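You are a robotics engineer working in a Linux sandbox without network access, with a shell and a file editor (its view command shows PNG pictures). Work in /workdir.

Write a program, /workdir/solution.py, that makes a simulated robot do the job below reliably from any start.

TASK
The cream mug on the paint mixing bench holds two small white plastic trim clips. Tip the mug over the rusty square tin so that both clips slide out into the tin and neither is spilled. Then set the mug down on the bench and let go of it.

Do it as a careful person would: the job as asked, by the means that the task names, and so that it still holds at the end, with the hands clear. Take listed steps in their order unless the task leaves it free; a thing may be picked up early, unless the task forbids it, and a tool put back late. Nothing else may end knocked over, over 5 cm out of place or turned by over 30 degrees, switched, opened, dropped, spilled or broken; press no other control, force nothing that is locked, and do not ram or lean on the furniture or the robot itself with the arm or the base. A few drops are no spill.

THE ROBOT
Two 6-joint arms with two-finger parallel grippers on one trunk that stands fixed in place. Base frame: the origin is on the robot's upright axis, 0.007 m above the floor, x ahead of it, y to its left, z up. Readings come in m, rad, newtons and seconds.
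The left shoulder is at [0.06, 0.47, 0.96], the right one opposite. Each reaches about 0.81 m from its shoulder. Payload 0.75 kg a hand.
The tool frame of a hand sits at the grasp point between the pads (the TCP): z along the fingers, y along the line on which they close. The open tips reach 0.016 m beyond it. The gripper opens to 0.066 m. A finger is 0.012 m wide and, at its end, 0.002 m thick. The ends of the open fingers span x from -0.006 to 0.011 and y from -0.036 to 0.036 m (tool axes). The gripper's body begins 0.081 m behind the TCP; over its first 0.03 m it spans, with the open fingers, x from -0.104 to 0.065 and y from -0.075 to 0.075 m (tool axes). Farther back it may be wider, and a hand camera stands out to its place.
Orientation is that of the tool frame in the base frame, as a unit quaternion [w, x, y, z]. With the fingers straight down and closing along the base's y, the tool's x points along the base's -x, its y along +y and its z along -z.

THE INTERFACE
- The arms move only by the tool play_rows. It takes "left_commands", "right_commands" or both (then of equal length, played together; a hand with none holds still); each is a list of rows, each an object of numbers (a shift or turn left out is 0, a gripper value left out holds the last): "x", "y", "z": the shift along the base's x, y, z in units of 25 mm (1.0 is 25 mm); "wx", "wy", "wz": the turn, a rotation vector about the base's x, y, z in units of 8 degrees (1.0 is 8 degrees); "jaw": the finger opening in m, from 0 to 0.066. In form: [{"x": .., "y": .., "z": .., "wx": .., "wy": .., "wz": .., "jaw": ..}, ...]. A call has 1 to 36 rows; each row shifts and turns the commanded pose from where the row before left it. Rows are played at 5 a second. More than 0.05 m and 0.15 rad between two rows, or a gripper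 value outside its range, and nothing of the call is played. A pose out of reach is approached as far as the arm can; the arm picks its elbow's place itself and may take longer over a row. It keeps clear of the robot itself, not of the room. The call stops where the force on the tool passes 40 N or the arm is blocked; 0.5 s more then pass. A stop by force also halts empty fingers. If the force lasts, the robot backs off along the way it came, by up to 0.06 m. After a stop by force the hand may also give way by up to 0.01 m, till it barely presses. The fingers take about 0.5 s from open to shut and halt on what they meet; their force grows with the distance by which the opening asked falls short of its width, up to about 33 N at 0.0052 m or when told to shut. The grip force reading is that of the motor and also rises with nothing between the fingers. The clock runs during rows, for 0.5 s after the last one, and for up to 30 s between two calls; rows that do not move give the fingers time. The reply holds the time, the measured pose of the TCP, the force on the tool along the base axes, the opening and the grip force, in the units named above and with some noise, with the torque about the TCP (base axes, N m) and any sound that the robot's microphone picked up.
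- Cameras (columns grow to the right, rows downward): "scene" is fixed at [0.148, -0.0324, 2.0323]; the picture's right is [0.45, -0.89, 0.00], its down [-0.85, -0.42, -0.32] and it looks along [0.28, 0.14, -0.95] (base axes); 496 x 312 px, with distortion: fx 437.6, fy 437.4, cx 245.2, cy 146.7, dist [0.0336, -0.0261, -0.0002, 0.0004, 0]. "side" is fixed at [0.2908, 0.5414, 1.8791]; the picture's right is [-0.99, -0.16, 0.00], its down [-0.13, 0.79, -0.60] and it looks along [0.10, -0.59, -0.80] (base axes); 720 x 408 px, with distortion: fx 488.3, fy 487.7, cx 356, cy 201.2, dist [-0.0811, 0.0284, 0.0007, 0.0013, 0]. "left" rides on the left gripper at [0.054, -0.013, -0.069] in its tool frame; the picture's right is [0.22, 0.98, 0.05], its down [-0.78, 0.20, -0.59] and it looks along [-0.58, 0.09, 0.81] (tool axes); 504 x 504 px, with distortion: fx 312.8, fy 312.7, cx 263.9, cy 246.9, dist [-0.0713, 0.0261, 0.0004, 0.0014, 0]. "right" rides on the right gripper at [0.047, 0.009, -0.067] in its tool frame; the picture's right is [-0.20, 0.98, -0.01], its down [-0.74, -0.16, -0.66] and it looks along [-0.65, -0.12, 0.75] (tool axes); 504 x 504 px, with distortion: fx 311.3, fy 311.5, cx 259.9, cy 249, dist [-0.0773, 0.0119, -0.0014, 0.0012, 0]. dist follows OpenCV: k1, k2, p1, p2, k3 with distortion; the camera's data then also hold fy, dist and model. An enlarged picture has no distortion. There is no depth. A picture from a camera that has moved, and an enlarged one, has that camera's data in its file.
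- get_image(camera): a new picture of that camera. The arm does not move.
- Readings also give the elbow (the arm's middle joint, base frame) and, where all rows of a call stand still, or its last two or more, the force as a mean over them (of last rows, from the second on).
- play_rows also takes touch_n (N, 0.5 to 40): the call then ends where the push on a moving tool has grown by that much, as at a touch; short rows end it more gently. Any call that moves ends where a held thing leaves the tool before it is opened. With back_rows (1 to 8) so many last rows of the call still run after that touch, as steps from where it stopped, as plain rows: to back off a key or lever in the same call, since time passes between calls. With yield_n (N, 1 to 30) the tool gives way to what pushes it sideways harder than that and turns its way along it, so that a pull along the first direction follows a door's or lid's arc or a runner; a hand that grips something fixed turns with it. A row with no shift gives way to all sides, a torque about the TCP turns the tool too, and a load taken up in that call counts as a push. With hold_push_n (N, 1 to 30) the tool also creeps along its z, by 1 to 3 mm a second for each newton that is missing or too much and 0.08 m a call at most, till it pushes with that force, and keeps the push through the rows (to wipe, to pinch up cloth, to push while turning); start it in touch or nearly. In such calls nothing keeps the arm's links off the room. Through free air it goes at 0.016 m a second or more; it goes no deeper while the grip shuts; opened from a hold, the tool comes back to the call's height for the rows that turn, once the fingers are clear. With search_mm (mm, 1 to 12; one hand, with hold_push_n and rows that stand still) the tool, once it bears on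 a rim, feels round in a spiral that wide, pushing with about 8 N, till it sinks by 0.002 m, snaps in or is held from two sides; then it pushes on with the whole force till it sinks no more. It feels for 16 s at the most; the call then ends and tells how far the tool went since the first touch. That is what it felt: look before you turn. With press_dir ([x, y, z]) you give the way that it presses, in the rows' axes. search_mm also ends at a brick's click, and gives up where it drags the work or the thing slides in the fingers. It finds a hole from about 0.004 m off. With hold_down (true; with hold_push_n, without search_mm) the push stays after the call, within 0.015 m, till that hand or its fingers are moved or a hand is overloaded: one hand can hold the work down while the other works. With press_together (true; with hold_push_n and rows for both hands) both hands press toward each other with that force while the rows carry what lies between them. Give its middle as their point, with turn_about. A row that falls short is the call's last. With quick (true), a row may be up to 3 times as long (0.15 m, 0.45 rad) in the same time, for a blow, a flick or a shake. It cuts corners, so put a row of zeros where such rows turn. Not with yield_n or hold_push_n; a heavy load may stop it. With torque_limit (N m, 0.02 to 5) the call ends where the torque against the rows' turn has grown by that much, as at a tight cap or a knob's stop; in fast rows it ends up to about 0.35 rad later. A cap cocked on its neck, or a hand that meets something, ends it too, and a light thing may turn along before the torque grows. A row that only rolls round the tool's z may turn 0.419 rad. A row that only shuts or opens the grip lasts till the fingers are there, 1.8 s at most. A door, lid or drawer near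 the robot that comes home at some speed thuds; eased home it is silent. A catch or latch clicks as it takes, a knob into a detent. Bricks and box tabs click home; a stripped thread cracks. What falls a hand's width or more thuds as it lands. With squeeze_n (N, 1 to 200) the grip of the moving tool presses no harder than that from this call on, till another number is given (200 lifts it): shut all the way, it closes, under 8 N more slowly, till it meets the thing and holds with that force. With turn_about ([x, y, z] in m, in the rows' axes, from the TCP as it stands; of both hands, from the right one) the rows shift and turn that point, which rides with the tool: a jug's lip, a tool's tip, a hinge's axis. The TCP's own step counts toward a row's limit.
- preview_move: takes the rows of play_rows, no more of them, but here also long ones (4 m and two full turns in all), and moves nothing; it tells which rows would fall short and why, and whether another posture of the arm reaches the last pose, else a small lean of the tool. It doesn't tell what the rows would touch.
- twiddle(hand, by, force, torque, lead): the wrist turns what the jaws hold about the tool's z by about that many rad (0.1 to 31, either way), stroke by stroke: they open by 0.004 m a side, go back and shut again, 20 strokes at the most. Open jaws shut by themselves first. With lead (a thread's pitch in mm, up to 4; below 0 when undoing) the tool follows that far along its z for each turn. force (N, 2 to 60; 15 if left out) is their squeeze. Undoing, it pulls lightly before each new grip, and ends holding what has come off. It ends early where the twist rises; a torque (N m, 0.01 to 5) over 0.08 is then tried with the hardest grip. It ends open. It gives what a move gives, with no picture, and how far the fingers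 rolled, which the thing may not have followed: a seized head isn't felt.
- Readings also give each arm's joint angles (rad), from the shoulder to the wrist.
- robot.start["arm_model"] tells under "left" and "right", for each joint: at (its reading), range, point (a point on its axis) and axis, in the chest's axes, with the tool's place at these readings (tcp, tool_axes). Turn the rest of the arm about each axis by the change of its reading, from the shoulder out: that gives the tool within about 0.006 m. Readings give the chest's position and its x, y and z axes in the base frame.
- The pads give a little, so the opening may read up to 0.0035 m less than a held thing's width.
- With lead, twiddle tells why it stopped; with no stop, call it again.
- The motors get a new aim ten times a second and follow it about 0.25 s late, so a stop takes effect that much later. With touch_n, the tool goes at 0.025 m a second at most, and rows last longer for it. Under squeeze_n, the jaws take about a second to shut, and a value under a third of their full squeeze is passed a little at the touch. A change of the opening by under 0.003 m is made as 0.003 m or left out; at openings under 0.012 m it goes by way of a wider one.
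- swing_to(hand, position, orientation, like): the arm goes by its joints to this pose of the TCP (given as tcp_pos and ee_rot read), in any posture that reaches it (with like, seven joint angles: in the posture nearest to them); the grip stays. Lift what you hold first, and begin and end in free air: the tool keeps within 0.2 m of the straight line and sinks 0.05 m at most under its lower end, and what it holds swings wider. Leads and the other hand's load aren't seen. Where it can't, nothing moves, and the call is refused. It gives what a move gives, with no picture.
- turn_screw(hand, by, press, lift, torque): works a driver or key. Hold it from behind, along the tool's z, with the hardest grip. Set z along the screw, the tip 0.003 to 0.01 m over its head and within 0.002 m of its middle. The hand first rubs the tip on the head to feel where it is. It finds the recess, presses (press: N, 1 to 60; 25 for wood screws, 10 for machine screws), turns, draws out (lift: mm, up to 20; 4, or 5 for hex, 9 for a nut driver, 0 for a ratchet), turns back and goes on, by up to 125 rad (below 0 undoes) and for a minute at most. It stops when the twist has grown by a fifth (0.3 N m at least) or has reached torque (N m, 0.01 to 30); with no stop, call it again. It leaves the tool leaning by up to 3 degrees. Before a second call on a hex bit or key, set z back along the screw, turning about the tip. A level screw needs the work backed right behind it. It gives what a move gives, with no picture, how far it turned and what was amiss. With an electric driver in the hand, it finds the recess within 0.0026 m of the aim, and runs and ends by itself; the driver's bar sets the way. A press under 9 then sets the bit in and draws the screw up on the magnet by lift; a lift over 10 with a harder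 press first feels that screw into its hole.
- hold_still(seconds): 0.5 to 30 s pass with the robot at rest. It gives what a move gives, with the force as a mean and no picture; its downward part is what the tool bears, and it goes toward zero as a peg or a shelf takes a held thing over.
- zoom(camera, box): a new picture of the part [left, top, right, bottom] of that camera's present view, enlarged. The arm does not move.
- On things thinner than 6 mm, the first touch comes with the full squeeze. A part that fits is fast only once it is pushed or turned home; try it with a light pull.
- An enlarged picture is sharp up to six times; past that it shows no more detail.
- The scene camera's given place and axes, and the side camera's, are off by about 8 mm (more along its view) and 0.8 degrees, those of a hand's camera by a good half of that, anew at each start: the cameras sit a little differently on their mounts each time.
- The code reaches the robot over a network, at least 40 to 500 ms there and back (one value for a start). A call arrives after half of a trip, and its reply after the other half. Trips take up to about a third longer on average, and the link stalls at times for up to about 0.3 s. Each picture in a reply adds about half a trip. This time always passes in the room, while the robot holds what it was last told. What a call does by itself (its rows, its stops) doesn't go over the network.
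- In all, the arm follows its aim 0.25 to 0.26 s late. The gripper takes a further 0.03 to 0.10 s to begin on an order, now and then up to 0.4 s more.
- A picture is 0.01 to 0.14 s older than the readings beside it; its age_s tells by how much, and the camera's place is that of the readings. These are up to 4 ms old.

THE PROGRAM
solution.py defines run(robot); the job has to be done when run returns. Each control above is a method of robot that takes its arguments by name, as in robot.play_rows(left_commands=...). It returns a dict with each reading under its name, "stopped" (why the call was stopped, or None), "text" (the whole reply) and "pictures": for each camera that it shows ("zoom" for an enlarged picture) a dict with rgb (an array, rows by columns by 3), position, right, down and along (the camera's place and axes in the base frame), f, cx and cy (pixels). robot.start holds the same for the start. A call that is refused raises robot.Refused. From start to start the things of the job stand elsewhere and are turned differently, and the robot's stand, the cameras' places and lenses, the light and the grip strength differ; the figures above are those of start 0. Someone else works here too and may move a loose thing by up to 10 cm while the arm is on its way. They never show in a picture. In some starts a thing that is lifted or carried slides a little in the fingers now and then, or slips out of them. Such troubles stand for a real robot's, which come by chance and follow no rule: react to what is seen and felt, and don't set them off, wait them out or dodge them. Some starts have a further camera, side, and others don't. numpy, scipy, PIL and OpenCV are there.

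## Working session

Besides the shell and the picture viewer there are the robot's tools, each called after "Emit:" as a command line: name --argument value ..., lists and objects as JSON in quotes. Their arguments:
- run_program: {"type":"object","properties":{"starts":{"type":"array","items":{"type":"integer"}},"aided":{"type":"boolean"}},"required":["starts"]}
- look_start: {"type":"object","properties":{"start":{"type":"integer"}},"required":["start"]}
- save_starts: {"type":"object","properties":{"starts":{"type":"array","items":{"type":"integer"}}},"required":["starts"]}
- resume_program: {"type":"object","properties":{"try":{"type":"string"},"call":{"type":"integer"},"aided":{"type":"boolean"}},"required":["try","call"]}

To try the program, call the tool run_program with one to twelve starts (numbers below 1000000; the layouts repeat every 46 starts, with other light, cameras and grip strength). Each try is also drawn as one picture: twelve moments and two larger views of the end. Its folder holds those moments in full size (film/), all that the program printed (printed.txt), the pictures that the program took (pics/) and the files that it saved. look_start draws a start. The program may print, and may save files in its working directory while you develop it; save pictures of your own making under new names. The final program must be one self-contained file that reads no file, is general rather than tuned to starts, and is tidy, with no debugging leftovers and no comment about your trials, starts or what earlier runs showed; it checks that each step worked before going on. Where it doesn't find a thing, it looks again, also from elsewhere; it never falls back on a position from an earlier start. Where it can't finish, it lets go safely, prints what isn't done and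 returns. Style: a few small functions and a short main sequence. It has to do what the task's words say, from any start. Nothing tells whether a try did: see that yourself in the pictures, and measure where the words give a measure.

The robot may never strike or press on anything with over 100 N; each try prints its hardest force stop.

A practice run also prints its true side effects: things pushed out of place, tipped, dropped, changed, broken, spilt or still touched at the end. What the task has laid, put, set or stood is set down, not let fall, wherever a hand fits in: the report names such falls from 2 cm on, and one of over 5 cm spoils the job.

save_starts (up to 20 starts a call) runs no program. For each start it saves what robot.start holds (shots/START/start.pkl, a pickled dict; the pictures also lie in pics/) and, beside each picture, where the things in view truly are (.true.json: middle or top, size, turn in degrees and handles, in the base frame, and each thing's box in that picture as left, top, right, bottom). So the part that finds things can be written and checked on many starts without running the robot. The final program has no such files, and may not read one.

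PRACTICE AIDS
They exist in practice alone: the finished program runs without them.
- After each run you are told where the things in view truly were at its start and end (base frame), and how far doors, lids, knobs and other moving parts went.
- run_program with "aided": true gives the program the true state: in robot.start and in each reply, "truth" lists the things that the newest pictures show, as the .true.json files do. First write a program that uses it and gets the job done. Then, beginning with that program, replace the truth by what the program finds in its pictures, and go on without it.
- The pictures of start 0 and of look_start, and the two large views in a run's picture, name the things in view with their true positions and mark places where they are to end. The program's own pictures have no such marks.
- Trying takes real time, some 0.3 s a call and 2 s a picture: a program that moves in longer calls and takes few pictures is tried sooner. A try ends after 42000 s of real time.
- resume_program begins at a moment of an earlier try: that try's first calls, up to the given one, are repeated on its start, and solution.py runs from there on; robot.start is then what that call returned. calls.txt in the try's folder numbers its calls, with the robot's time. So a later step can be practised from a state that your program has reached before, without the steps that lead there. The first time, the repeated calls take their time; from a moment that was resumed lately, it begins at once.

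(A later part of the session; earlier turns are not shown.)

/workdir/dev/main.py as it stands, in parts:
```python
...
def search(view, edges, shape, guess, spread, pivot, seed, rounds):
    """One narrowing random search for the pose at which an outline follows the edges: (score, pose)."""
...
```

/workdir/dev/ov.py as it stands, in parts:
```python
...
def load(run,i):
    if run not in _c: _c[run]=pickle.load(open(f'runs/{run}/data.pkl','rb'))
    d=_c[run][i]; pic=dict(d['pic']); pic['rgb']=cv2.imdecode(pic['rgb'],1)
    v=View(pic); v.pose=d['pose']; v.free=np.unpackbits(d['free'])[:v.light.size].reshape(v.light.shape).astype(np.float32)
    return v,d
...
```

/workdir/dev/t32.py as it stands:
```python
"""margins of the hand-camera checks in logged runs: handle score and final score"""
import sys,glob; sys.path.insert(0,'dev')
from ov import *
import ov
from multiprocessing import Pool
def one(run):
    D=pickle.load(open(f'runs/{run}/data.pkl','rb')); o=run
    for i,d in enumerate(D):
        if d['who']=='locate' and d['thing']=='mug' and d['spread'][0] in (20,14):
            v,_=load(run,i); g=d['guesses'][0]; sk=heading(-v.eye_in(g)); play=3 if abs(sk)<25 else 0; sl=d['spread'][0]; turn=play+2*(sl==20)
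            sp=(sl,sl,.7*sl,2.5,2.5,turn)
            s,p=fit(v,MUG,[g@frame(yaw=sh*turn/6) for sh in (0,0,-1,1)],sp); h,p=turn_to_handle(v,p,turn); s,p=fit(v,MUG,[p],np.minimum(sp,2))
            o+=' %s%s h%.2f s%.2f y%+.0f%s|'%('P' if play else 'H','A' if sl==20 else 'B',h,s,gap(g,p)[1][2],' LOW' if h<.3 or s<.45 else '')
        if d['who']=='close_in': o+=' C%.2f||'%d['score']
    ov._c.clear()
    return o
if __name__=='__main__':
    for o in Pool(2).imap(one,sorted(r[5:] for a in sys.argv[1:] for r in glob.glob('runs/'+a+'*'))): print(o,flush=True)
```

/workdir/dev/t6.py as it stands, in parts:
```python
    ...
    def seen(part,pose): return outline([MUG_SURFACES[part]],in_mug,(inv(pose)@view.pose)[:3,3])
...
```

Emit:
run_program --starts '[62,20,21,22,23,24,25,26,27,28,29,30]' --aided true

```text
start 62: the program ran to its end; ended at 135 s after 87 calls; force stops 0; side effects: none; picture: runs/029_start62/film.png
truly, at the start (base frame, m): mug middle [0.593, -0.093, 0.934], turned 166.0 degrees; rusty brush tin middle [0.545, 0.06, 0.949], turned 165.0 degrees; trim clip middle [0.597, -0.094, 0.902], turned -104.0 degrees; trim clip middle [0.623, -0.1, 0.902], turned -104.0 degrees; masking tape roll middle [0.406, 0.516, 0.94], turned -77.0 degrees; masking tape roll middle [0.411, 0.345, 0.94], turned -11.0 degrees; spray gun cup middle [0.401, 0.67, 0.944], turned -103.0 degrees; spray gun cup middle [0.541, 0.668, 0.944], turned -104.0 degrees; stirring stick middle [0.523, -0.284, 0.891], turned -62.0 degrees; engine enamel tin middle [0.413, 0.815, 0.936], turned -104.0 degrees
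truly, at the end (base frame, m): mug middle [0.601, -0.111, 0.934], turned 159.0 degrees; rusty brush tin middle [0.545, 0.06, 0.949], turned 165.0 degrees; trim clip middle [0.503, 0.088, 0.897], turned 43.0 degrees; trim clip middle [0.573, 0.076, 0.895], turned 1.0 degrees; masking tape roll middle [0.406, 0.516, 0.94], turned -77.0 degrees; masking tape roll middle [0.411, 0.345, 0.94], turned -11.0 degrees; spray gun cup middle [0.401, 0.67, 0.944], turned -103.0 degrees; spray gun cup middle [0.541, 0.668, 0.944], turned -104.0 degrees; stirring stick middle [0.523, -0.284, 0.891], turned -62.0 degrees; engine enamel tin middle [0.413, 0.815, 0.936], turned -104.0 degrees
truly, parts that move: kitchen scale tare button slides from 0 (shut) to 2 (open) mm: -0 at the start, -0 to -0 on the way, -0 at the end
The mug has been emptied over the tin and stands on the bench.

start 20: the program ran to its end; ended at 123 s after 88 calls; force stops 0; side effects: none; picture: runs/029_start20/film.png
truly, at the start (base frame, m): mug middle [0.537, -0.132, 0.936], turned 174.0 degrees; rusty brush tin middle [0.511, 0.0, 0.951], turned -82.0 degrees; trim clip middle [0.541, -0.133, 0.904], turned -96.0 degrees; trim clip middle [0.567, -0.135, 0.904], turned -96.0 degrees; masking tape roll middle [0.394, 0.516, 0.942], turned 102.0 degrees; masking tape roll middle [0.397, 0.345, 0.901], turned 78.0 degrees; spray gun cup middle [0.391, 0.67, 0.946], turned -104.0 degrees; stirring stick middle [0.479, -0.351, 0.892], turned -127.0 degrees; spray gun cup middle [0.531, 0.666, 0.946], turned -105.0 degrees; engine enamel tin middle [0.405, 0.815, 0.937], turned -105.0 degrees; mixing cup middle [0.641, -0.29, 0.943], turned -149.0 degrees
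truly, at the end (base frame, m): mug middle [0.553, -0.137, 0.936], turned 153.0 degrees; rusty brush tin middle [0.511, 0.0, 0.951], turned -82.0 degrees; trim clip middle [0.487, -0.051, 0.899], turned 8.0 degrees; trim clip middle [0.55, 0.024, 0.897], turned -114.0 degrees; masking tape roll middle [0.394, 0.516, 0.942], turned 102.0 degrees; masking tape roll middle [0.397, 0.345, 0.901], turned 78.0 degrees; spray gun cup middle [0.391, 0.67, 0.946], turned -104.0 degrees; stirring stick middle [0.479, -0.351, 0.892], turned -127.0 degrees; spray gun cup middle [0.531, 0.666, 0.946], turned -105.0 degrees; engine enamel tin middle [0.405, 0.815, 0.937], turned -105.0 degrees; mixing cup middle [0.641, -0.29, 0.943], turned -149.0 degrees
truly, parts that move: mixing bench right drawer slides from 0 (shut) to 336 (open) mm: 0 at the start, 0 to 0 on the way, 0 at the end; kitchen scale tare button slides from 0 (shut) to 2 (open) mm: -0 at the start, -0 to -0 on the way, -0 at the end
The mug has been emptied over the tin and stands on the bench.

start 21: the program ran to its end; ended at 133 s after 84 calls; force stops 0; side effects: none; picture: runs/029_start21/film.png
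truly, at the start (base frame, m): mug middle [0.625, -0.14, 0.923], turned 173.0 degrees; rusty brush tin middle [0.527, 0.085, 0.938], turned -61.0 degrees; trim clip middle [0.63, -0.141, 0.891], turned -97.0 degrees; masking tape roll middle [0.426, 0.509, 0.888], turned -92.0 degrees; masking tape roll middle [0.422, 0.338, 0.888], turned -104.0 degrees; spray gun cup middle [0.43, 0.663, 0.933], turned -106.0 degrees; stirring stick middle [0.47, -0.291, 0.88], turned -53.0 degrees; spray gun cup middle [0.569, 0.653, 0.933], turned -107.0 degrees; engine enamel tin middle [0.449, 0.807, 0.925], turned -107.0 degrees; mixing cup middle [0.662, -0.35, 0.931], turned -60.0 degrees
truly, at the end (base frame, m): mug middle [0.629, -0.143, 0.923], turned 148.0 degrees; rusty brush tin middle [0.527, 0.085, 0.938], turned -61.0 degrees; trim clip middle [0.561, 0.102, 0.884], turned -138.0 degrees; masking tape roll middle [0.426, 0.509, 0.888], turned -92.0 degrees; masking tape roll middle [0.422, 0.338, 0.888], turned -104.0 degrees; spray gun cup middle [0.43, 0.663, 0.933], turned -106.0 degrees; stirring stick middle [0.47, -0.291, 0.88], turned -53.0 degrees; spray gun cup middle [0.569, 0.653, 0.933], turned -107.0 degrees; engine enamel tin middle [0.449, 0.807, 0.925], turned -107.0 degrees; mixing cup middle [0.662, -0.35, 0.931], turned -60.0 degrees
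truly, parts that move: mixing bench right drawer slides from 0 (shut) to 336 (open) mm: 0 at the start, 0 to 0 on the way, 0 at the end; kitchen scale tare button slides from 0 (shut) to 2 (open) mm: -0 at the start, -0 to -0 on the way, -0 at the end
The mug has been emptied over the tin and stands on the bench.

start 22: the program ran to its end; ended at 252 s after 144 calls; force stops 0; side effects: none; picture: runs/029_start22/film.png
truly, at the start (base frame, m): mug middle [0.573, -0.124, 0.934], turned -163.0 degrees; rusty brush tin middle [0.628, 0.076, 0.949], turned -85.0 degrees; trim clip middle [0.578, -0.122, 0.902], turned -73.0 degrees; trim clip middle [0.603, -0.115, 0.902], turned -73.0 degrees; masking tape roll middle [0.344, 0.556, 0.899], turned -34.0 degrees; masking tape roll middle [0.385, 0.367, 0.899], turned -112.0 degrees; spray gun cup middle [0.344, 0.715, 0.944], turned -157.0 degrees; stirring stick middle [0.459, -0.307, 0.89], turned -40.0 degrees; spray gun cup middle [0.459, 0.696, 0.944], turned -111.0 degrees; gun washer start button middle [0.561, 0.704, 0.956], slid to -0.0 (shut 0.0, open 0.004); engine enamel tin middle [0.332, 0.81, 0.935], turned -104.0 degrees; mixing bench middle drawer middle [0.441, 0.504, 0.747], slid to 0.0 (shut 0.0, open 0.336)
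truly, at the end (base frame, m): mug middle [0.535, -0.103, 0.934], turned -172.0 degrees; rusty brush tin middle [0.628, 0.076, 0.949], turned -85.0 degrees; trim clip middle [0.672, 0.117, 0.895], turned 68.0 degrees; trim clip middle [0.623, 0.087, 0.895], turned 5.0 degrees; masking tape roll middle [0.344, 0.556, 0.899], turned -34.0 degrees; masking tape roll middle [0.385, 0.367, 0.899], turned -112.0 degrees; spray gun cup middle [0.344, 0.715, 0.944], turned -157.0 degrees; stirring stick middle [0.459, -0.307, 0.89], turned -40.0 degrees; spray gun cup middle [0.459, 0.696, 0.944], turned -111.0 degrees; gun washer start button middle [0.561, 0.704, 0.956], slid to -0.0 (shut 0.0, open 0.004); engine enamel tin middle [0.332, 0.81, 0.935], turned -104.0 degrees
truly, parts that move: gun washer start button slides from 0 (shut) to 4 (open) mm: -0 at the start, -0 to -0 on the way, -0 at the end; mixing bench middle drawer slides from 0 (shut) to 336 (open) mm: 0 at the start, 0 to 0 on the way, 0 at the end; mixing bench right drawer slides from 0 (shut) to 336 (open) mm: 41.5 at the start, 41.5 to 41.5 on the way, 41.5 at the end; kitchen scale tare button slides from 0 (shut) to 2 (open) mm: -0 at the start, -0 to -0 on the way, -0 at the end
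The mug has been emptied over the tin and stands on the bench.

start 23: the program ran to its end; ended at 155 s after 89 calls; force stops 0; side effects: none; picture: runs/029_start23/film.png
truly, at the start (base frame, m): mug middle [0.417, -0.146, 0.919], turned 168.0 degrees; rusty brush tin middle [0.357, 0.14, 0.934], turned 144.0 degrees; trim clip middle [0.422, -0.147, 0.887], turned -102.0 degrees; trim clip middle [0.448, -0.152, 0.887], turned -102.0 degrees; masking tape roll middle [0.333, 0.353, 0.925], turned 11.0 degrees; masking tape roll middle [0.284, 0.48, 0.884], turned -82.0 degrees; spray gun cup middle [0.261, 0.632, 0.929], turned -96.0 degrees; spray gun cup middle [0.399, 0.646, 0.929], turned -97.0 degrees; stirring stick middle [0.332, -0.282, 0.875], turned -90.0 degrees; engine enamel tin middle [0.255, 0.778, 0.92], turned -98.0 degrees
truly, at the end (base frame, m): mug middle [0.427, -0.131, 0.919], turned 147.0 degrees; rusty brush tin middle [0.357, 0.14, 0.934], turned 144.0 degrees; trim clip middle [0.4, 0.125, 0.882], turned 179.0 degrees; trim clip middle [0.355, 0.201, 0.88], turned 77.0 degrees; masking tape roll middle [0.333, 0.353, 0.925], turned 11.0 degrees; masking tape roll middle [0.284, 0.48, 0.884], turned -82.0 degrees; spray gun cup middle [0.261, 0.632, 0.929], turned -96.0 degrees; spray gun cup middle [0.399, 0.646, 0.929], turned -97.0 degrees; stirring stick middle [0.332, -0.282, 0.875], turned -90.0 degrees; engine enamel tin middle [0.255, 0.778, 0.92], turned -98.0 degrees
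truly, parts that move: mixing bench right drawer slides from 0 (shut) to 336 (open) mm: 0 at the start, 0 to 0 on the way, 0 at the end; mixing bench middle drawer slides from 0 (shut) to 336 (open) mm: 0 at the start, 0 to 0 on the way, 0 at the end; kitchen scale tare button slides from 0 (shut) to 2 (open) mm: -0 at the start, -0 to -0 on the way, -0 at the end; gun washer start button slides from 0 (shut) to 4 (open) mm: -0 at the start, -0 to -0 on the way, -0 at the end
The mug has been emptied over the tin and stands on the bench.

start 24: the program ran to its end; ended at 221 s after 152 calls; force stops 0; side effects: none; picture: runs/029_start24/film.png
truly, at the start (base frame, m): mug middle [0.508, -0.018, 0.93], turned 180.0 degrees; rusty brush tin middle [0.577, 0.149, 0.945], turned -67.0 degrees; masking tape roll middle [0.429, 0.498, 0.936], turned 98.0 degrees; spray gun cup middle [0.436, 0.652, 0.94], turned -108.0 degrees; masking tape roll middle [0.447, 0.331, 0.895], turned -92.0 degrees; stirring stick middle [0.385, -0.234, 0.886], turned -124.0 degrees; spray gun cup middle [0.575, 0.638, 0.94], turned -109.0 degrees; engine enamel tin middle [0.46, 0.796, 0.931], turned -109.0 degrees; mixing cup middle [0.642, -0.312, 0.937], turned -95.0 degrees
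truly, at the end (base frame, m): mug middle [0.489, -0.057, 0.93], turned -168.0 degrees; rusty brush tin middle [0.577, 0.149, 0.945], turned -67.0 degrees; trim clip middle [0.614, 0.166, 0.893], turned -140.0 degrees; masking tape roll middle [0.429, 0.498, 0.936], turned 98.0 degrees; spray gun cup middle [0.436, 0.652, 0.94], turned -108.0 degrees; masking tape roll middle [0.447, 0.331, 0.895], turned -92.0 degrees; stirring stick middle [0.385, -0.234, 0.886], turned -124.0 degrees; spray gun cup middle [0.575, 0.638, 0.94], turned -109.0 degrees; engine enamel tin middle [0.46, 0.796, 0.931], turned -109.0 degrees; mixing cup middle [0.642, -0.312, 0.937], turned -95.0 degrees
truly, parts that move: mixing bench right drawer slides from 0 (shut) to 336 (open) mm: 0 at the start, 0 to 0 on the way, 0 at the end; kitchen scale tare button slides from 0 (shut) to 2 (open) mm: -0 at the start, -0 to -0 on the way, -0 at the end
The mug has been emptied over the tin and stands on the bench.

start 25: the program ran to its end; ended at 211 s after 138 calls; force stops 0; side effects: none; picture: runs/029_start25/film.png
truly, at the start (base frame, m): mug middle [0.491, -0.08, 0.93], turned 176.0 degrees; rusty brush tin middle [0.528, 0.1, 0.945], turned 15.0 degrees; masking tape roll middle [0.349, 0.39, 0.895], turned -102.0 degrees; masking tape roll middle [0.349, 0.561, 0.895], turned -91.0 degrees; spray gun cup middle [0.347, 0.715, 0.94], turned -104.0 degrees; stirring stick middle [0.455, -0.29, 0.887], turned -120.0 degrees; spray gun cup middle [0.487, 0.709, 0.94], turned -106.0 degrees; mixing cup middle [0.617, -0.291, 0.938], turned -33.0 degrees; gun washer start button middle [0.588, 0.746, 0.953], slid to -0.0 (shut 0.0, open 0.004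)
truly, at the end (base frame, m): mug middle [0.467, -0.117, 0.93], turned -167.0 degrees; rusty brush tin middle [0.528, 0.1, 0.945], turned 15.0 degrees; masking tape roll middle [0.349, 0.39, 0.895], turned -102.0 degrees; masking tape roll middle [0.349, 0.561, 0.895], turned -91.0 degrees; stirring stick middle [0.455, -0.29, 0.887], turned -120.0 degrees; mixing cup middle [0.617, -0.291, 0.938], turned -33.0 degrees
truly, parts that move: gun washer start button slides from 0 (shut) to 4 (open) mm: -0 at the start, -0 to -0 on the way, -0 at the end; mixing bench right drawer slides from 0 (shut) to 336 (open) mm: 0 at the start, 0 to 0 on the way, 0 at the end; kitchen scale tare button slides from 0 (shut) to 2 (open) mm: -0 at the start, -0 to -0 on the way, -0 at the end
The mug has been emptied over the tin and stands on the bench.

start 26: the program ran to its end; ended at 116 s after 86 calls; force stops 0; side effects: none; picture: runs/029_start26/film.png
truly, at the start (base frame, m): mug middle [0.462, -0.078, 0.929], turned -167.0 degrees; rusty brush tin middle [0.501, 0.1, 0.944], turned -93.0 degrees; trim clip middle [0.467, -0.077, 0.897], turned -77.0 degrees; trim clip middle [0.492, -0.071, 0.897], turned -77.0 degrees; masking tape roll middle [0.329, 0.527, 0.894], turned -87.0 degrees; masking tape roll middle [0.341, 0.356, 0.894], turned -98.0 degrees; spray gun cup middle [0.317, 0.68, 0.939], turned -100.0 degrees; spray gun cup middle [0.456, 0.684, 0.939], turned -102.0 degrees; stirring stick middle [0.378, -0.243, 0.886], turned -106.0 degrees; gun washer start button middle [0.555, 0.728, 0.952], slid to -0.0 (shut 0.0, open 0.004); engine enamel tin middle [0.322, 0.826, 0.931], turned -102.0 degrees; mixing bench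 middle drawer middle [0.443, 0.524, 0.742], slid to 0.0 (shut 0.0, open 0.336)
truly, at the end (base frame, m): mug middle [0.465, -0.078, 0.929], turned 164.0 degrees; rusty brush tin middle [0.501, 0.1, 0.944], turned -93.0 degrees; trim clip middle [0.508, 0.116, 0.89], turned 53.0 degrees; trim clip middle [0.48, 0.129, 0.89], turned 124.0 degrees; masking tape roll middle [0.329, 0.527, 0.894], turned -87.0 degrees; masking tape roll middle [0.341, 0.356, 0.894], turned -98.0 degrees; spray gun cup middle [0.317, 0.68, 0.939], turned -100.0 degrees; spray gun cup middle [0.456, 0.684, 0.939], turned -102.0 degrees; stirring stick middle [0.378, -0.243, 0.886], turned -106.0 degrees; gun washer start button middle [0.555, 0.728, 0.952], slid to -0.0 (shut 0.0, open 0.004); engine enamel tin middle [0.322, 0.826, 0.931], turned -102.0 degrees; mixing bench middle drawer middle [0.443, 0.524, 0.742], slid to 0.0 (shut 0.0, open 0.336)
truly, parts that move: gun washer start button slides from 0 (shut) to 4 (open) mm: -0 at the start, -0 to -0 on the way, -0 at the end; mixing bench middle drawer slides from 0 (shut) to 336 (open) mm: 0 at the start, 0 to 0 on the way, 0 at the end; mixing bench right drawer slides from 0 (shut) to 336 (open) mm: 0 at the start, 0 to 0 on the way, 0 at the end; kitchen scale tare button slides from 0 (shut) to 2 (open) mm: -0 at the start, -0 to -0 on the way, -0 at the end
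The mug has been emptied over the tin and stands on the bench.

start 27: the program ran to its end; ended at 124 s after 91 calls; force stops 0; side effects: none; picture: runs/029_start27/film.png
truly, at the start (base frame, m): mug middle [0.539, -0.114, 0.928], turned -173.0 degrees; rusty brush tin middle [0.493, 0.06, 0.943], turned 46.0 degrees; trim clip middle [0.544, -0.113, 0.896], turned -83.0 degrees; trim clip middle [0.569, -0.11, 0.896], turned -83.0 degrees; masking tape roll middle [0.324, 0.544, 0.893], turned -84.0 degrees; masking tape roll middle [0.343, 0.374, 0.893], turned -96.0 degrees; spray gun cup middle [0.305, 0.697, 0.938], turned -98.0 degrees; spray gun cup middle [0.444, 0.706, 0.938], turned -99.0 degrees; stirring stick middle [0.446, -0.279, 0.884], turned -122.0 degrees; gun washer start button middle [0.541, 0.754, 0.95], slid to -0.0 (shut 0.0, open 0.004); engine enamel tin middle [0.304, 0.842, 0.929], turned -99.0 degrees; mixing bench middle drawer middle [0.438, 0.545, 0.741], slid to 0.0 (shut 0.0, open 0.336)
truly, at the end (base frame, m): mug middle [0.54, -0.097, 0.928], turned 157.0 degrees; rusty brush tin middle [0.493, 0.06, 0.943], turned 46.0 degrees; trim clip middle [0.484, 0.019, 0.889], turned 163.0 degrees; masking tape roll middle [0.324, 0.544, 0.893], turned -84.0 degrees; masking tape roll middle [0.343, 0.374, 0.893], turned -96.0 degrees; spray gun cup middle [0.305, 0.697, 0.938], turned -98.0 degrees; stirring stick middle [0.446, -0.279, 0.884], turned -122.0 degrees; spray gun cup middle [0.444, 0.706, 0.938], turned -99.0 degrees; gun washer start button middle [0.541, 0.754, 0.95], slid to -0.0 (shut 0.0, open 0.004); engine enamel tin middle [0.304, 0.842, 0.929], turned -99.0 degrees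; mixing bench middle drawer middle [0.438, 0.545, 0.741], slid to 0.0 (shut 0.0, open 0.336)
truly, parts that move: gun washer start button slides from 0 (shut) to 4 (open) mm: -0 at the start, -0 to -0 on the way, -0 at the end; mixing bench middle drawer slides from 0 (shut) to 336 (open) mm: 0 at the start, 0 to 0 on the way, 0 at the end; mixing bench right drawer slides from 0 (shut) to 336 (open) mm: 0 at the start, 0 to 0 on the way, 0 at the end; kitchen scale tare button slides from 0 (shut) to 2 (open) mm: -0 at the start, -0 to -0 on the way, -0 at the end
The mug has been emptied over the tin and stands on the bench.

start 28: the program ran to its end; ended at 121 s after 85 calls; force stops 0; side effects: none; picture: runs/029_start28/film.png
truly, at the start (base frame, m): mug middle [0.488, -0.19, 0.933], turned 162.0 degrees; rusty brush tin middle [0.445, 0.079, 0.948], turned -106.0 degrees; trim clip middle [0.492, -0.192, 0.901], turned -108.0 degrees; trim clip middle [0.517, -0.199, 0.901], turned -108.0 degrees; masking tape roll middle [0.404, 0.528, 0.898], turned -93.0 degrees; masking tape roll middle [0.396, 0.358, 0.898], turned 75.0 degrees; stirring stick middle [0.364, -0.303, 0.89], turned -52.0 degrees; spray gun cup middle [0.41, 0.683, 0.943], turned -107.0 degrees; spray gun cup middle [0.548, 0.67, 0.943], turned -108.0 degrees; engine enamel tin middle [0.431, 0.826, 0.935], turned -108.0 degrees
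truly, at the end (base frame, m): mug middle [0.5, -0.184, 0.933], turned 128.0 degrees; rusty brush tin middle [0.445, 0.079, 0.948], turned -106.0 degrees; trim clip middle [0.494, 0.104, 0.894], turned 39.0 degrees; masking tape roll middle [0.404, 0.528, 0.898], turned -93.0 degrees; masking tape roll middle [0.396, 0.358, 0.898], turned 75.0 degrees; stirring stick middle [0.364, -0.303, 0.89], turned -52.0 degrees; spray gun cup middle [0.41, 0.683, 0.943], turned -107.0 degrees; spray gun cup middle [0.548, 0.67, 0.943], turned -108.0 degrees; engine enamel tin middle [0.431, 0.826, 0.935], turned -108.0 degrees
truly, parts that move: kitchen scale tare button slides from 0 (shut) to 2 (open) mm: -0 at the start, -0 to -0 on the way, -0 at the end
The mug has been emptied over the tin and stands on the bench.

start 29: the program ran to its end; ended at 232 s after 152 calls; force stops 0; side effects: none; picture: runs/029_start29/film.png
truly, at the start (base frame, m): mug middle [0.531, -0.014, 0.921], turned 178.0 degrees; rusty brush tin middle [0.489, 0.147, 0.936], turned -115.0 degrees; trim clip middle [0.536, -0.014, 0.889], turned -92.0 degrees; masking tape roll middle [0.289, 0.412, 0.886], turned -96.0 degrees; masking tape roll middle [0.271, 0.582, 0.886], turned -84.0 degrees; spray gun cup middle [0.253, 0.736, 0.931], turned -98.0 degrees; spray gun cup middle [0.392, 0.744, 0.931], turned -99.0 degrees; stirring stick middle [0.395, -0.193, 0.878], turned -40.0 degrees; kitchen scale tare button middle [0.601, 0.343, 0.893], slid to -0.0 (shut 0.0, open 0.002); gun washer start button middle [0.489, 0.791, 0.944], slid to -0.0 (shut 0.0, open 0.004); mixing cup middle [0.582, -0.234, 0.929], turned -80.0 degrees; mixing bench middle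 drawer middle [0.384, 0.583, 0.734], slid to 0.0 (shut 0.0, open 0.336)
truly, at the end (base frame, m): mug middle [0.479, -0.046, 0.921], turned -126.0 degrees; rusty brush tin middle [0.489, 0.147, 0.936], turned -115.0 degrees; trim clip middle [0.465, 0.18, 0.882], turned -71.0 degrees; masking tape roll middle [0.289, 0.412, 0.886], turned -96.0 degrees; masking tape roll middle [0.271, 0.582, 0.886], turned -84.0 degrees; spray gun cup middle [0.253, 0.736, 0.931], turned -98.0 degrees; spray gun cup middle [0.392, 0.744, 0.931], turned -99.0 degrees; stirring stick middle [0.395, -0.193, 0.878], turned -40.0 degrees; kitchen scale tare button middle [0.601, 0.343, 0.893], slid to -0.0 (shut 0.0, open 0.002); gun washer start button middle [0.489, 0.791, 0.944], slid to -0.0 (shut 0.0, open 0.004); mixing cup middle [0.582, -0.234, 0.929], turned -80.0 degrees; mixing bench middle drawer middle [0.384, 0.583, 0.734], slid to 0.0 (shut 0.0, open 0.336)
truly, parts that move: kitchen scale tare button slides from 0 (shut) to 2 (open) mm: -0 at the start, -0 to -0 on the way, -0 at the end; gun washer start button slides from 0 (shut) to 4 (open) mm: -0 at the start, -0 to -0 on the way, -0 at the end; mixing bench middle drawer slides from 0 (shut) to 336 (open) mm: 0 at the start, 0 to 0 on the way, 0 at the end; mixing bench right drawer slides from 0 (shut) to 336 (open) mm: 0 at the start, 0 to 0 on the way, 0 at the end
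The mug has been emptied over the tin and stands on the bench.

start 30: the program ran to its end; ended at 223 s after 142 calls; force stops 0; side effects: none; picture: runs/029_start30/film.png
truly, at the start (base frame, m): mug middle [0.539, -0.063, 0.926], turned 165.0 degrees; rusty brush tin middle [0.517, 0.137, 0.941], turned 120.0 degrees; trim clip middle [0.544, -0.065, 0.894], turned -105.0 degrees; trim clip middle [0.569, -0.071, 0.894], turned -105.0 degrees; masking tape roll middle [0.439, 0.516, 0.891], turned -94.0 degrees; masking tape roll middle [0.447, 0.371, 0.891], turned -127.0 degrees; spray gun cup middle [0.446, 0.67, 0.936], turned -108.0 degrees; spray gun cup middle [0.585, 0.656, 0.936], turned -109.0 degrees; stirring stick middle [0.422, -0.175, 0.882], turned -104.0 degrees; engine enamel tin middle [0.469, 0.814, 0.927], turned -109.0 degrees
truly, at the end (base frame, m): mug middle [0.495, -0.051, 0.926], turned -118.0 degrees; rusty brush tin middle [0.517, 0.137, 0.941], turned 120.0 degrees; trim clip middle [0.517, 0.084, 0.887], turned 102.0 degrees; trim clip middle [0.491, 0.098, 0.887], turned 22.0 degrees; masking tape roll middle [0.439, 0.516, 0.891], turned -94.0 degrees; masking tape roll middle [0.447, 0.371, 0.891], turned -127.0 degrees; spray gun cup middle [0.446, 0.67, 0.936], turned -108.0 degrees; spray gun cup middle [0.585, 0.656, 0.936], turned -109.0 degrees; stirring stick middle [0.422, -0.175, 0.882], turned -104.0 degrees; engine enamel tin middle [0.469, 0.814, 0.927], turned -109.0 degrees
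truly, parts that move: mixing bench right drawer slides from 0 (shut) to 336 (open) mm: 0 at the start, 0 to 0 on the way, 0 at the end; kitchen scale tare button slides from 0 (shut) to 2 (open) mm: -0 at the start, -0 to -0 on the way, -0 at the end
The mug has been emptied over the tin and stands on the bench.
```

```bash
cd /workdir && python3 dev/g.py 029 | grep -v "^ *OK / $"; python3 dev/t32.py 029; python3 dev/t30.py 028 029 | tail -7
```

```text
029_start20  <.47> rGRIP9.0/15 aim[.61 T11/5 w8.2] <.41> aim[.64 T6/5 w8.2] <.39> aim[.60 T6/6 w8.2] <.48> aim[.63 T8/6 w8.2] <.43> {T102 10,-3,41} {T118 -16,-1,42} !! {T132 -24,2,46} {T147 -32,-7,59} <.48> lan[.65 T3/5 w7.8] lan[.55 T7/5 w7.8] <.45> 
029_start21  <.48> rGRIP9.0/31 aim[.58 T16/16 w6.7] <.46> aim[.40 T23/16 w6.7] <.16> cameras cam[.43 T17/16 w66.1] <.55> {T101 9,-8,30} {T115 -18,-16,33} !! {T127 -27,-12,41} {T139 -36,-7,55} <.49> lan[.53 T4/3 w6.7] lan[.35 T4/3 w6.7] t18 t18 t19 t19 <.46> 
029_start22  <.45> rGRIP10.1/32 shift_mug <.43> <.43> lGRIP9.7/32 aim[.54 T7/7 w7.0] <.51> aim[.46 T9/7 w7.0] <.39> {T101 -2,12,36} ! {T116 -32,9,37} ! {T129 -40,6,44} {T142 -47,11,57} <.46> lan[.46 T13/6 w7.0] lan[.50 T6/6 w7.0] t4 <.45> 
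029_start23  <.42> rGRIP9.5/27 aim[.50 T14/10 w6.8] <.34> aim[.61 T11/10 w6.8] <.41> {T98 17,-16,40} {T113 -8,-17,42} !! {T128 -20,-16,52} {T142 -27,-12,63} <.43> lan[.47 T4/6 w6.8] lan[.59 T9/6 w6.8] t5 t1 <.42> <.42> 
029_start24  <.46> rGRIP10.2/32 shift_mug <.43> <.44> lGRIP9.3/33 aim[.37 T9/11 w5.9] <.37> aim[.51 T10/11 w5.9] <.44> {T106 5,1,33} ! ! {T121 -23,-4,39} {T135 -35,-5,39} {T149 -40,4,43} <.16> <.09> <.47> lan[.49 T16/19 w4.3] lan[.51 T16/19 w4.3] t7 t8 t10 t9 <.46> 
029_start25  <.46> rGRIP9.8/30 shift_mug <.47> <.48> lGRIP9.5/32 aim[.43 T8/6 w7.0] <.37> aim[.48 T8/6 w7.0] <.45> {T105 -0,5,33} !! {T119 -25,-1,41} {T134 -35,9,45} {T149 -43,9,58} <.47> lan[.37 T8/7 w7.0] lan[.48 T5/7 w7.0] t5 <.47> 
029_start26  <.44> rGRIP9.2/33 aim[.59 T9/7 w6.7] <.47> aim[.47 T10/7 w6.7] <.43> {T98 -0,-11,26} {T112 -26,-6,27} !! {T125 -38,-13,33} {T136 -44,-5,47} <.36> lan[.41 T5/8 w6.7] lan[.47 T10/8 w6.7] t20 t20 t20 t12 <.44> 
029_start27  <.42> rGRIP9.7/27 aim[.45 T18/20 w4.4] <.37> aim[.42 T19/20 w4.4] <.40> ! {T108 8,-18,32} ! {T122 -20,-12,35} {T135 -28,-9,41} {T147 -37,-16,53} <.42> lan[.51 T15/20 w4.4] lan[.33 T21/20 w4.4] t6 t7 t7 t4 <.42> 
029_start28  <.41> rGRIP9.4/34 aim[.59 T5/5 w7.0] <.39> aim[.59 T8/5 w7.0] <.36> {T101 4,-13,32} ! {T116 -22,-12,32} ! {T131 -31,-8,37} {T145 -38,-5,49} <.40> lan[.66 T2/4 w7.0] lan[.56 T6/4 w7.0] t19 t18 t8 t6 <.41> 
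029_start29  <.42> rGRIP10.5/30 shift_mug <.43> <.41> lGRIP9.9/27 aim[.56 T9/9 w7.2] <.43> aim[.45 T5/9 w7.2] <.47> {T106 11,1,30} ! {T122 -19,2,23} ! {T137 -23,5,26} {T151 -32,11,45} <.38> lan[.49 T5/8 w7.2] lan[.49 T5/8 w7.2] t7 t5 t3 t1 <.43> 
029_start30  <.41> rGRIP10.0/32 shift_mug <.44> <.40> lGRIP9.5/33 aim[.52 T14/17 w5.4] <.43> aim[.42 T11/17 w5.4] <.40> ! ! {T109 4,11,38} {T124 -22,2,31} {T138 -30,1,40} {T152 -39,8,58} <.35> lan[.50 T17/21 w4.7] lan[.46 T22/21 w4.7] t4 t4 t4 t3 <.42> 
029_start62  <.47> rGRIP9.5/23 aim[.52 T16/14 w7.1] <.38> aim[.58 T16/14 w7.1] <.33> {T101 -6,-7,28} {T114 -27,-2,21} !! {T129 -37,-14,31} {T141 -44,-3,50} <.47> lan[.60 T7/11 w6.6] lan[.46 T10/11 w6.6] t14 t14 t14 t14 <.47> 
029_start20 HA h0.72 s0.58 y-2| HA h0.71 s0.59 y+3| HB h0.56 s0.49 y-0| HB h0.54 s0.47 y+0| C0.42||
029_start21 HA h0.82 s0.67 y-1| HB h0.78 s0.61 y-0| C0.60||
029_start22 PA h0.43 s0.66 y+1| PB h0.44 s0.67 y+1| C0.61|| HA h0.84 s0.67 y+0| HA h0.85 s0.66 y-0| HB h0.78 s0.66 y+0| C0.65||
029_start23 HA h0.72 s0.61 y-4| HA h0.69 s0.59 y+1| HB h0.73 s0.66 y-0| HB h0.76 s0.65 y-0| C0.65||
029_start24 PA h0.35 s0.64 y+0| PA h0.32 s0.64 y-0| PB h0.36 s0.68 y-1| C0.62|| HA h0.82 s0.65 y-0| HA h0.78 s0.63 y+5| HB h0.73 s0.62 y-0| HB h0.76 s0.64 y-0| C0.58||
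029_start25 PA h0.51 s0.65 y-2| PA h0.44 s0.65 y+0| PB h0.49 s0.65 y+0| C0.57|| HA h0.83 s0.64 y-4| HB h0.82 s0.63 y+0| C0.58||
029_start26 HA h0.70 s0.53 y-2| HA h0.63 s0.49 y-0| HB h0.41 s0.42 y-0 LOW| C0.39||
029_start27 HA h0.62 s0.61 y+1| HA h0.70 s0.61 y+0| HB h0.49 s0.55 y-0| HB h0.48 s0.53 y+0| C0.47||
029_start28 HA h0.83 s0.67 y-1| HB h0.84 s0.68 y-0| HB h0.83 s0.65 y+0| C0.60||
029_start29 PA h0.45 s0.68 y-1| PA h0.45 s0.66 y-0| PB h0.51 s0.70 y-1| C0.63|| HA h0.71 s0.71 y+2| HA h1.00 s0.70 y-1| HB h0.89 s0.73 y+0| HB h0.87 s0.70 y-0| C0.63||
029_start30 PA h0.48 s0.73 y-1| PA h0.49 s0.67 y-0| PB h0.50 s0.69 y-0| C0.61|| HA h0.75 s0.64 y+1| HB h0.85 s0.69 y-0| C0.62||
029_start62 HA h0.71 s0.62 y+0| HA h0.76 s0.60 y+0| HB h0.60 s0.59 y-0| C0.57||
0.80   n   0 p90    0 max   0 |  n   1 p90   12 max  12 |  n  36 p90   27 max  28 |  n  41 p90   25 max  26 |
0.84   n   0 p90    0 max   0 |  n   3 p90   25 max  26 |  n  34 p90   27 max  29 |  n  34 p90   27 max  28 |
0.87   n   0 p90    0 max   0 |  n   0 p90    0 max   0 |  n  38 p90   26 max  28 |  n  69 p90   23 max  26 |
0.89   n   0 p90    0 max   0 |  n   0 p90    0 max   0 |  n   2 p90   12 max  12 |  n  14 p90   22 max  26 |
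0.91   n   0 p90    0 max   0 |  n   0 p90    0 max   0 |  n   1 p90   27 max  27 |  n   0 p90    0 max   0 |
0.93   n   0 p90    0 max   0 |  n   0 p90    0 max   0 |  n   0 p90    0 max   0 |  n   0 p90    0 max   0 |
0.95   n   0 p90    0 max   0 |  n   0 p90    0 max   0 |  n   0 p90    0 max   0 |  n   0 p90    0 max   0 |
```

```bash
cd /workdir && cut -c1-150 runs/029_start26/log.txt | sed -n '8,42p;58,100p' | grep -v "recognise\|fingers"; python3 - <<'E'
import pickle
for s in 26,20:
    D=pickle.load(open(f'/workdir/runs/029_start{s}/data.pkl','rb')); print([(i,d['who']) for i,d in enumerate(D) if d['who']=='close_in'])
E
```

```text
  fit 6 locate tin 0.44 500.2 73.2 879.7 -92.5 0.0 0.0 | off 4.7 0.5 1.1 1.1 0.0 0.0
12.5 r close_in 1 401.9 -215.3 1046.8 83.3 42.0 0.2 w 66.0/0 F 12 e0.003 j-130,-61,95 ([0.462, -0.078, 0.929], -167.0, 0) 
  fit 8 locate mug 0.53 478.6 -68.8 889.1 11.8 -1.7 1.6 | off 4.7 30.1 0.7 -2.1 -1.7 1.6
  fit 9 locate mug 0.53 478.8 -68.7 889.1 11.5 -1.9 1.7 | off 0.3 0.1 -0.0 -1.3 -0.2 0.0
14.7 r close_in 2 395.0 -186.1 1033.7 79.8 40.7 -1.3 w 66.0/0 F 12 e0.004 j-127,-52,96 ([0.462, -0.078, 0.929], -167.0, 0) 
  fit 11 locate mug 0.50 481.1 -71.1 887.6 11.4 -2.2 1.1 | off 1.7 -2.8 -1.5 -0.1 -0.3 -0.6
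  fit 12 locate mug 0.49 481.1 -71.0 887.6 11.3 -2.2 1.1 | off 0.0 0.0 -0.0 -0.0 0.0 0.0
17.4 r close_in 5 395.6 -159.0 981.4 78.5 19.4 -3.1 w 66.0/0 F 5 e0.004 j-82,-52,48 ([0.462, -0.078, 0.929], -167.0, 0) 
18.4 r close_in 2 396.9 -159.6 969.9 78.6 19.4 -2.8 w 66.0/0 F 7 e0.004 j-81,-52,46 ([0.462, -0.078, 0.929], -167.0, 0) 
  fit 14 locate mug 0.42 485.5 -77.3 893.4 11.3 -3.4 0.4 | off 3.3 -6.9 5.8 0.0 -1.2 -0.7
  fit 15 locate mug 0.42 485.6 -77.3 893.5 11.3 -3.5 0.5 | off 0.1 0.1 0.0 -0.0 -0.1 0.1
21.6 r jaw 8 397.8 -160.0 968.4 78.7 19.4 -2.6 w 24.1/0 F 4 e0.004 j-81,-52,46 ([0.462, -0.078, 0.929], -167.0, 0) 
22.8 r close_in 3 403.6 -130.9 959.0 79.5 20.3 -2.8 w 24.1/0 F 12 e0.004 j-79,-50,46 ([0.462, -0.078, 0.929], -167.0, 0) 
23.5 r close_in 1 407.6 -127.9 961.1 79.3 20.2 -2.7 w 24.1/0 F 12 e0.004 j-79,-49,47 ([0.462, -0.078, 0.929], -167.0, 0) 
  fit 16 close_in mug 0.39 484.8 -77.7 892.6 11.3 -3.5 0.5 | off -0.9 -0.3 -0.8 0.0 0.0 0.0
25.2 r take 3 409.2 -113.7 953.4 79.4 20.4 -3.0 w 24.1/0 F 13 e0.004 j-78,-48,46 ([0.462, -0.078, 0.929], -167.0, 0) 
26.8 r take 5 416.2 -81.6 941.3 79.1 20.3 -3.4 w 24.1/0 F 13 e0.004 j-74,-45,44 ([0.462, -0.078, 0.929], -167.0, 0) 
29.1 r jaw 8 417.0 -80.7 940.3 78.8 20.3 -3.5 w 9.2/33 F 5 e0.004 j-73,-45,44 ([0.463, -0.078, 0.931], -167.0, 5) 
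31.1 r pour 7 412.8 -89.8 1012.6 90.7 -3.8 0.9 w 6.9/28 F 13 e0.003 j-68,-74,43 ([0.459, -0.104, 0.991], 177.0, 11) 
33.5 r pour 9 420.3 -88.5 1123.4 90.6 -4.7 2.0 w 6.7/28 F 13 e0.003 j-74,-69,63 ([0.468, -0.103, 1.1], 177.0, 11) 
34.7 r pour 3 414.1 -91.9 1143.7 90.7 -4.7 1.9 w 6.7/28 F 12 e0.003 j-75,-68,66 ([0.462, -0.106, 1.121], 177.0, 11) 
37.6 r aim 12 468.4 102.5 1147.4 46.4 -19.5 -3.9 w 6.7/28 F 23 e0.005 j17,-37,-22 ([0.489, 0.064, 1.129], 133.0, 8) 
38.6 r aim 2 471.5 105.9 1131.7 46.1 -18.9 -3.9 w 6.7/28 F 22 e0.005 j18,-38,-22 ([0.492, 0.067, 1.114], 133.0, 7) 
  fit 17 sightings mug 0.59 507.4 34.7 1067.2 -47.0 3.3 8.7 | off 13.1 -26.0 11.4 -2.0 -5.0 -9.7
  SEEN 0.59 T9 hand -80.1 31.1 55.9 94.1 -10.0 -6.7
  fit 18 locate tin 0.47 502.4 71.6 883.7 -95.5 0.0 0.0 | off 0.8 1.0 1.5 -3.0 0.0 0.0
  fit 19 sightings mug 0.47 507.1 56.2 1068.0 -48.3 2.7 9.8 | off -1.8 -11.9 5.3 -3.1 -5.9 -8.4
  SEEN 0.47 T10 hand -63.8 16.7 58.7 95.2 -8.9 -5.9
  fit 20 locate tin 0.43 497.7 99.9 882.4 -93.1 0.0 0.0 | off 0.7 0.6 -0.3 -0.6 0.0 0.0
46.9 r pour 17 482.6 97.1 1131.2 41.6 -18.0 78.3 w 6.7/27 F 10 e0.006 j25,-38,53 ([0.472, 0.104, 1.074], -169.0, 80) 
48.0 r pour 3 479.0 96.1 1146.8 44.2 -20.9 78.9 w 6.7/27 F 28 e0.006 j19,-39,59 ([0.47, 0.105, 1.089], -161.0, 80) 
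67.4 r draw_back 12 420.9 -97.5 1177.1 89.4 -14.1 2.7 w 6.7/27 F 19 e0.003 j-66,-71,63 ([0.468, -0.109, 1.15], 177.0, 8) 
  fit 22 locate tin 0.36 504.1 75.1 877.0 86.8 0.0 0.0 | off -3.6 -5.1 0.7 0.5 0.0 0.0
70.1 r land 4 411.8 -69.5 1143.4 81.4 -4.7 -0.2 w 6.7/28 F 20 e0.004 j-66,-56,57 ([0.456, -0.092, 1.123], 167.0, 10) 
72.5 r land 9 405.7 -70.8 1039.4 80.0 -5.9 -2.1 w 6.7/28 F 4 e0.003 j-53,-65,34 ([0.449, -0.093, 1.021], 167.0, 8) 
73.8 r land 4 409.1 -67.8 1014.5 80.2 -5.6 -1.3 w 6.7/27 F 12 e0.003 j-53,-67,32 ([0.451, -0.09, 0.995], 167.0, 8) 
  fit 23 sightings mug 0.41 469.0 -105.7 949.2 -11.3 3.6 4.1 | off 6.6 -13.8 3.7 0.1 -6.3 -1.2
  SEEN 0.41 T5 hand -70.1 29.8 59.1 91.9 -1.4 -4.7
  fit 24 sightings mug 0.47 463.1 -104.2 950.2 -11.8 5.1 -8.1 | off 0.5 -13.5 3.7 -0.6 -4.8 -13.2
  SEEN 0.47 T10 hand -65.8 16.1 61.5 92.6 -13.4 -6.8
76.7 r sink 4 414.2 -52.0 989.3 81.7 6.2 -2.6 w 6.7/27 F 9 e0.004 j-63,-55,39 ([0.458, -0.077, 0.976], 167.0, 19) 
77.7 r sink 2 415.5 -43.8 981.3 82.3 12.1 -4.0 w 6.7/27 F 11 e0.004 j-70,-50,44 ([0.461, -0.069, 0.971], 168.0, 25) 
78.7 r sink 2 417.4 -39.7 978.0 82.4 14.3 -5.4 w 6.7/27 F 15 e0.004 j-73,-47,46 ([0.463, -0.065, 0.971], 169.0, 27) 
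79.4 r sink 1 417.8 -37.3 967.4 82.3 16.0 -5.4 w 6.7/27 F 14 e0.004 j-74,-46,46 ([0.463, -0.063, 0.96], 169.0, 29) 
80.2 r sink 1 419.0 -35.2 957.6 82.3 17.3 -5.0 w 6.7/27 F 16 e0.004 j-75,-45,47 ([0.464, -0.061, 0.951], 168.0, 30) 
81.0 r sink 1 418.5 -33.9 954.2 82.3 17.4 -5.2 w 6.7/27 F 10 e0.004 j-74,-45,46 ([0.464, -0.06, 0.948], 169.0, 30) 
81.8 r sink 1 419.3 -33.5 950.0 82.0 17.5 -5.4 w 6.7/27 F 6 e0.004 j-74,-45,45 ([0.465, -0.059, 0.944], 168.0, 30) 
82.6 r sink 1 420.0 -33.3 948.3 82.0 17.4 -5.6 w 6.7/28 F 4 e0.004 j-73,-45,44 ([0.465, -0.059, 0.942], 168.0, 30) 
83.3 r sink 1 419.2 -34.0 943.9 82.0 17.4 -5.6 w 6.7/28 F 5 e0.004 j-72,-45,43 ([0.464, -0.06, 0.938], 168.0, 30) 
84.1 r sink 1 419.3 -33.4 943.0 82.1 17.1 -6.3 w 6.7/27 F 7 e0.004 j-72,-46,42 ([0.464, -0.059, 0.938], 169.0, 30) 
84.9 r sink 1 419.5 -33.5 942.1 82.0 16.6 -6.9 w 6.7/27 F 8 e0.004 j-71,-46,41 ([0.465, -0.059, 0.937], 169.0, 29) 
88.3 r jaw 8 418.4 -33.4 941.6 82.3 16.7 -7.2 w 23.8/0 F 2 e0.004 j-71,-46,40 ([0.47, -0.064, 0.937], 164.0, 20) 
89.1 r let_go 1 417.4 -36.1 940.3 82.2 17.5 -6.0 w 24.0/1 F 13 e0.004 j-72,-46,42 ([0.469, -0.065, 0.937], 166.0, 20) 
90.2 r let_go 2 417.8 -46.2 939.8 81.1 20.1 -2.5 w 24.0/0 F 15 e0.005 j-75,-43,48 ([0.469, -0.069, 0.937], 175.0, 20) 
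91.0 r let_go 1 415.9 -50.4 940.6 80.8 21.3 -1.0 w 24.1/0 F 17 e0.005 j-77,-43,51 ([0.467, -0.071, 0.937], 179.0, 20) 
91.7 r let_go 1 414.0 -57.0 938.9 80.6 22.6 1.1 w 24.0/1 F 18 e0.005 j-78,-42,54 ([0.464, -0.076, 0.935], 173.0, 12) 
93.9 r jaw 8 414.0 -58.1 940.4 80.3 22.7 1.0 w 34.7/0 F 16 e0.005 j-78,-42,54 ([0.468, -0.078, 0.935], 166.0, 7) 
95.3 r let_go 4 410.5 -85.2 956.1 80.4 21.9 0.0 w 34.8/0 F 17 e0.004 j-80,-44,54 ([0.462, -0.078, 0.929], 164.0, 0) 
97.5 r jaw 8 409.7 -86.0 956.6 80.5 22.0 -0.0 w 50.4/0 F 11 e0.004 j-80,-45,54 ([0.465, -0.078, 0.929], 164.0, 0) 
99.2 r let_go 6 401.9 -138.8 980.2 79.9 21.5 -0.2 w 50.5/0 F 15 e0.004 j-85,-49,55 ([0.465, -0.078, 0.929], 164.0, 0) 
102.4 r jaw 8 399.7 -140.1 979.1 80.4 21.6 0.3 w 0.0/26 F 9 e0.004 j-86,-50,56 ([0.465, -0.078, 0.929], 164.0, 0) 
103.6 r retire 3 398.9 -165.8 1045.2 81.0 41.5 0.5 w 0.0/26 F 8 e0.004 j-131,-53,102 ([0.465, -0.078, 0.929], 164.0, 0) 
105.6 r retire 7 398.2 -165.9 1156.1 78.6 -5.0 -1.1 w 0.0/26 F 7 e0.003 j-71,-64,59 ([0.465, -0.078, 0.929], 164.0, 0) 
107.6 r retire 7 425.2 -257.0 1137.4 30.6 -2.6 -0.8 w 0.0/26 F 15 e0.007 j-2,-29,1 ([0.465, -0.078, 0.929], 164.0, 0) 
113.2 r jaw 8 299.5 -469.6 1155.1 -179.8 89.5 179.8 w 66.0/0 F 10 einf j0,109,-0 ([0.465, -0.078, 0.929], 164.0, 0) 
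  fit 26 locate mug 0.54 483.6 -105.9 883.6 -15.4 0.0 0.0 | off 1.9 -2.4 4.2 -0.2 0.0 0.0
  fit 27 locate mug 0.54 483.6 -106.1 884.2 -15.3 0.0 0.0 | off 0.1 -0.2 0.7 0.0 0.0 0.0
  fit 29 locate tin 0.44 500.3 73.1 879.9 -92.5 0.0 0.0 | off 4.5 0.7 0.8 1.2 0.0 0.0
[(16, 'close_in')]
[(19, 'close_in')]
```

```bash
cd /workdir && cat > dev/t33.py <<'E'
"""lean at touch-down"""
import sys,glob,re
o=[]
for f in sorted(sum([glob.glob('runs/%s*/log.txt'%a) for a in sys.argv[1:]],[])):
    t=None; seen=[]; first=None
    for l in open(f):
        p=l.split()
        if p[0]=='SEEN' and abs(float(p[6]))<75: seen.append(float(p[8]))
        m=re.search(r', (\d+)\)',l)
        if len(p)>2 and p[2]=='sink' and m: t=int(m.group(1))
    if t is not None and seen: o.append((t,f[5:-8],round(seen[0]),round(seen[-1])))
print(sorted(o,reverse=True)[:14]); print([x[0] for x in sorted(o)])
E
python3 dev/t33.py 02; python3 dev/ov.py view/c2.png 3 029_start26:15,16 029_start20:19
```

```text
[(29, '029_start26', -10, -13), (27, '025_start92', -9, -10), (27, '025_start108', 1, -5), (27, '021_start9', 1, 0), (27, '021_start16', -8, -8), (26, '029_start27', 3, -2), (26, '029_start24', -6, -8), (26, '028_start17', -8, -1), (26, '025_start110', -4, -4), (25, '029_start30', -6, 1), (25, '029_start22', -10, -7), (25, '027_start108', -1, -6), (25, '021_start12', 3, -6), (24, '026_start154', -4, -3)]
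[9, 10, 10, 11, 12, 12, 12, 13, 13, 13, 14, 15, 15, 15, 15, 16, 16, 16, 16, 16, 17, 17, 17, 18, 18, 18, 18, 18, 19, 19, 19, 19, 20, 20, 20, 20, 20, 21, 22, 22, 22, 22, 22, 23, 23, 24, 24, 24, 25, 25, 25, 25, 26, 26, 26, 26, 27, 27, 27, 27, 29]
```

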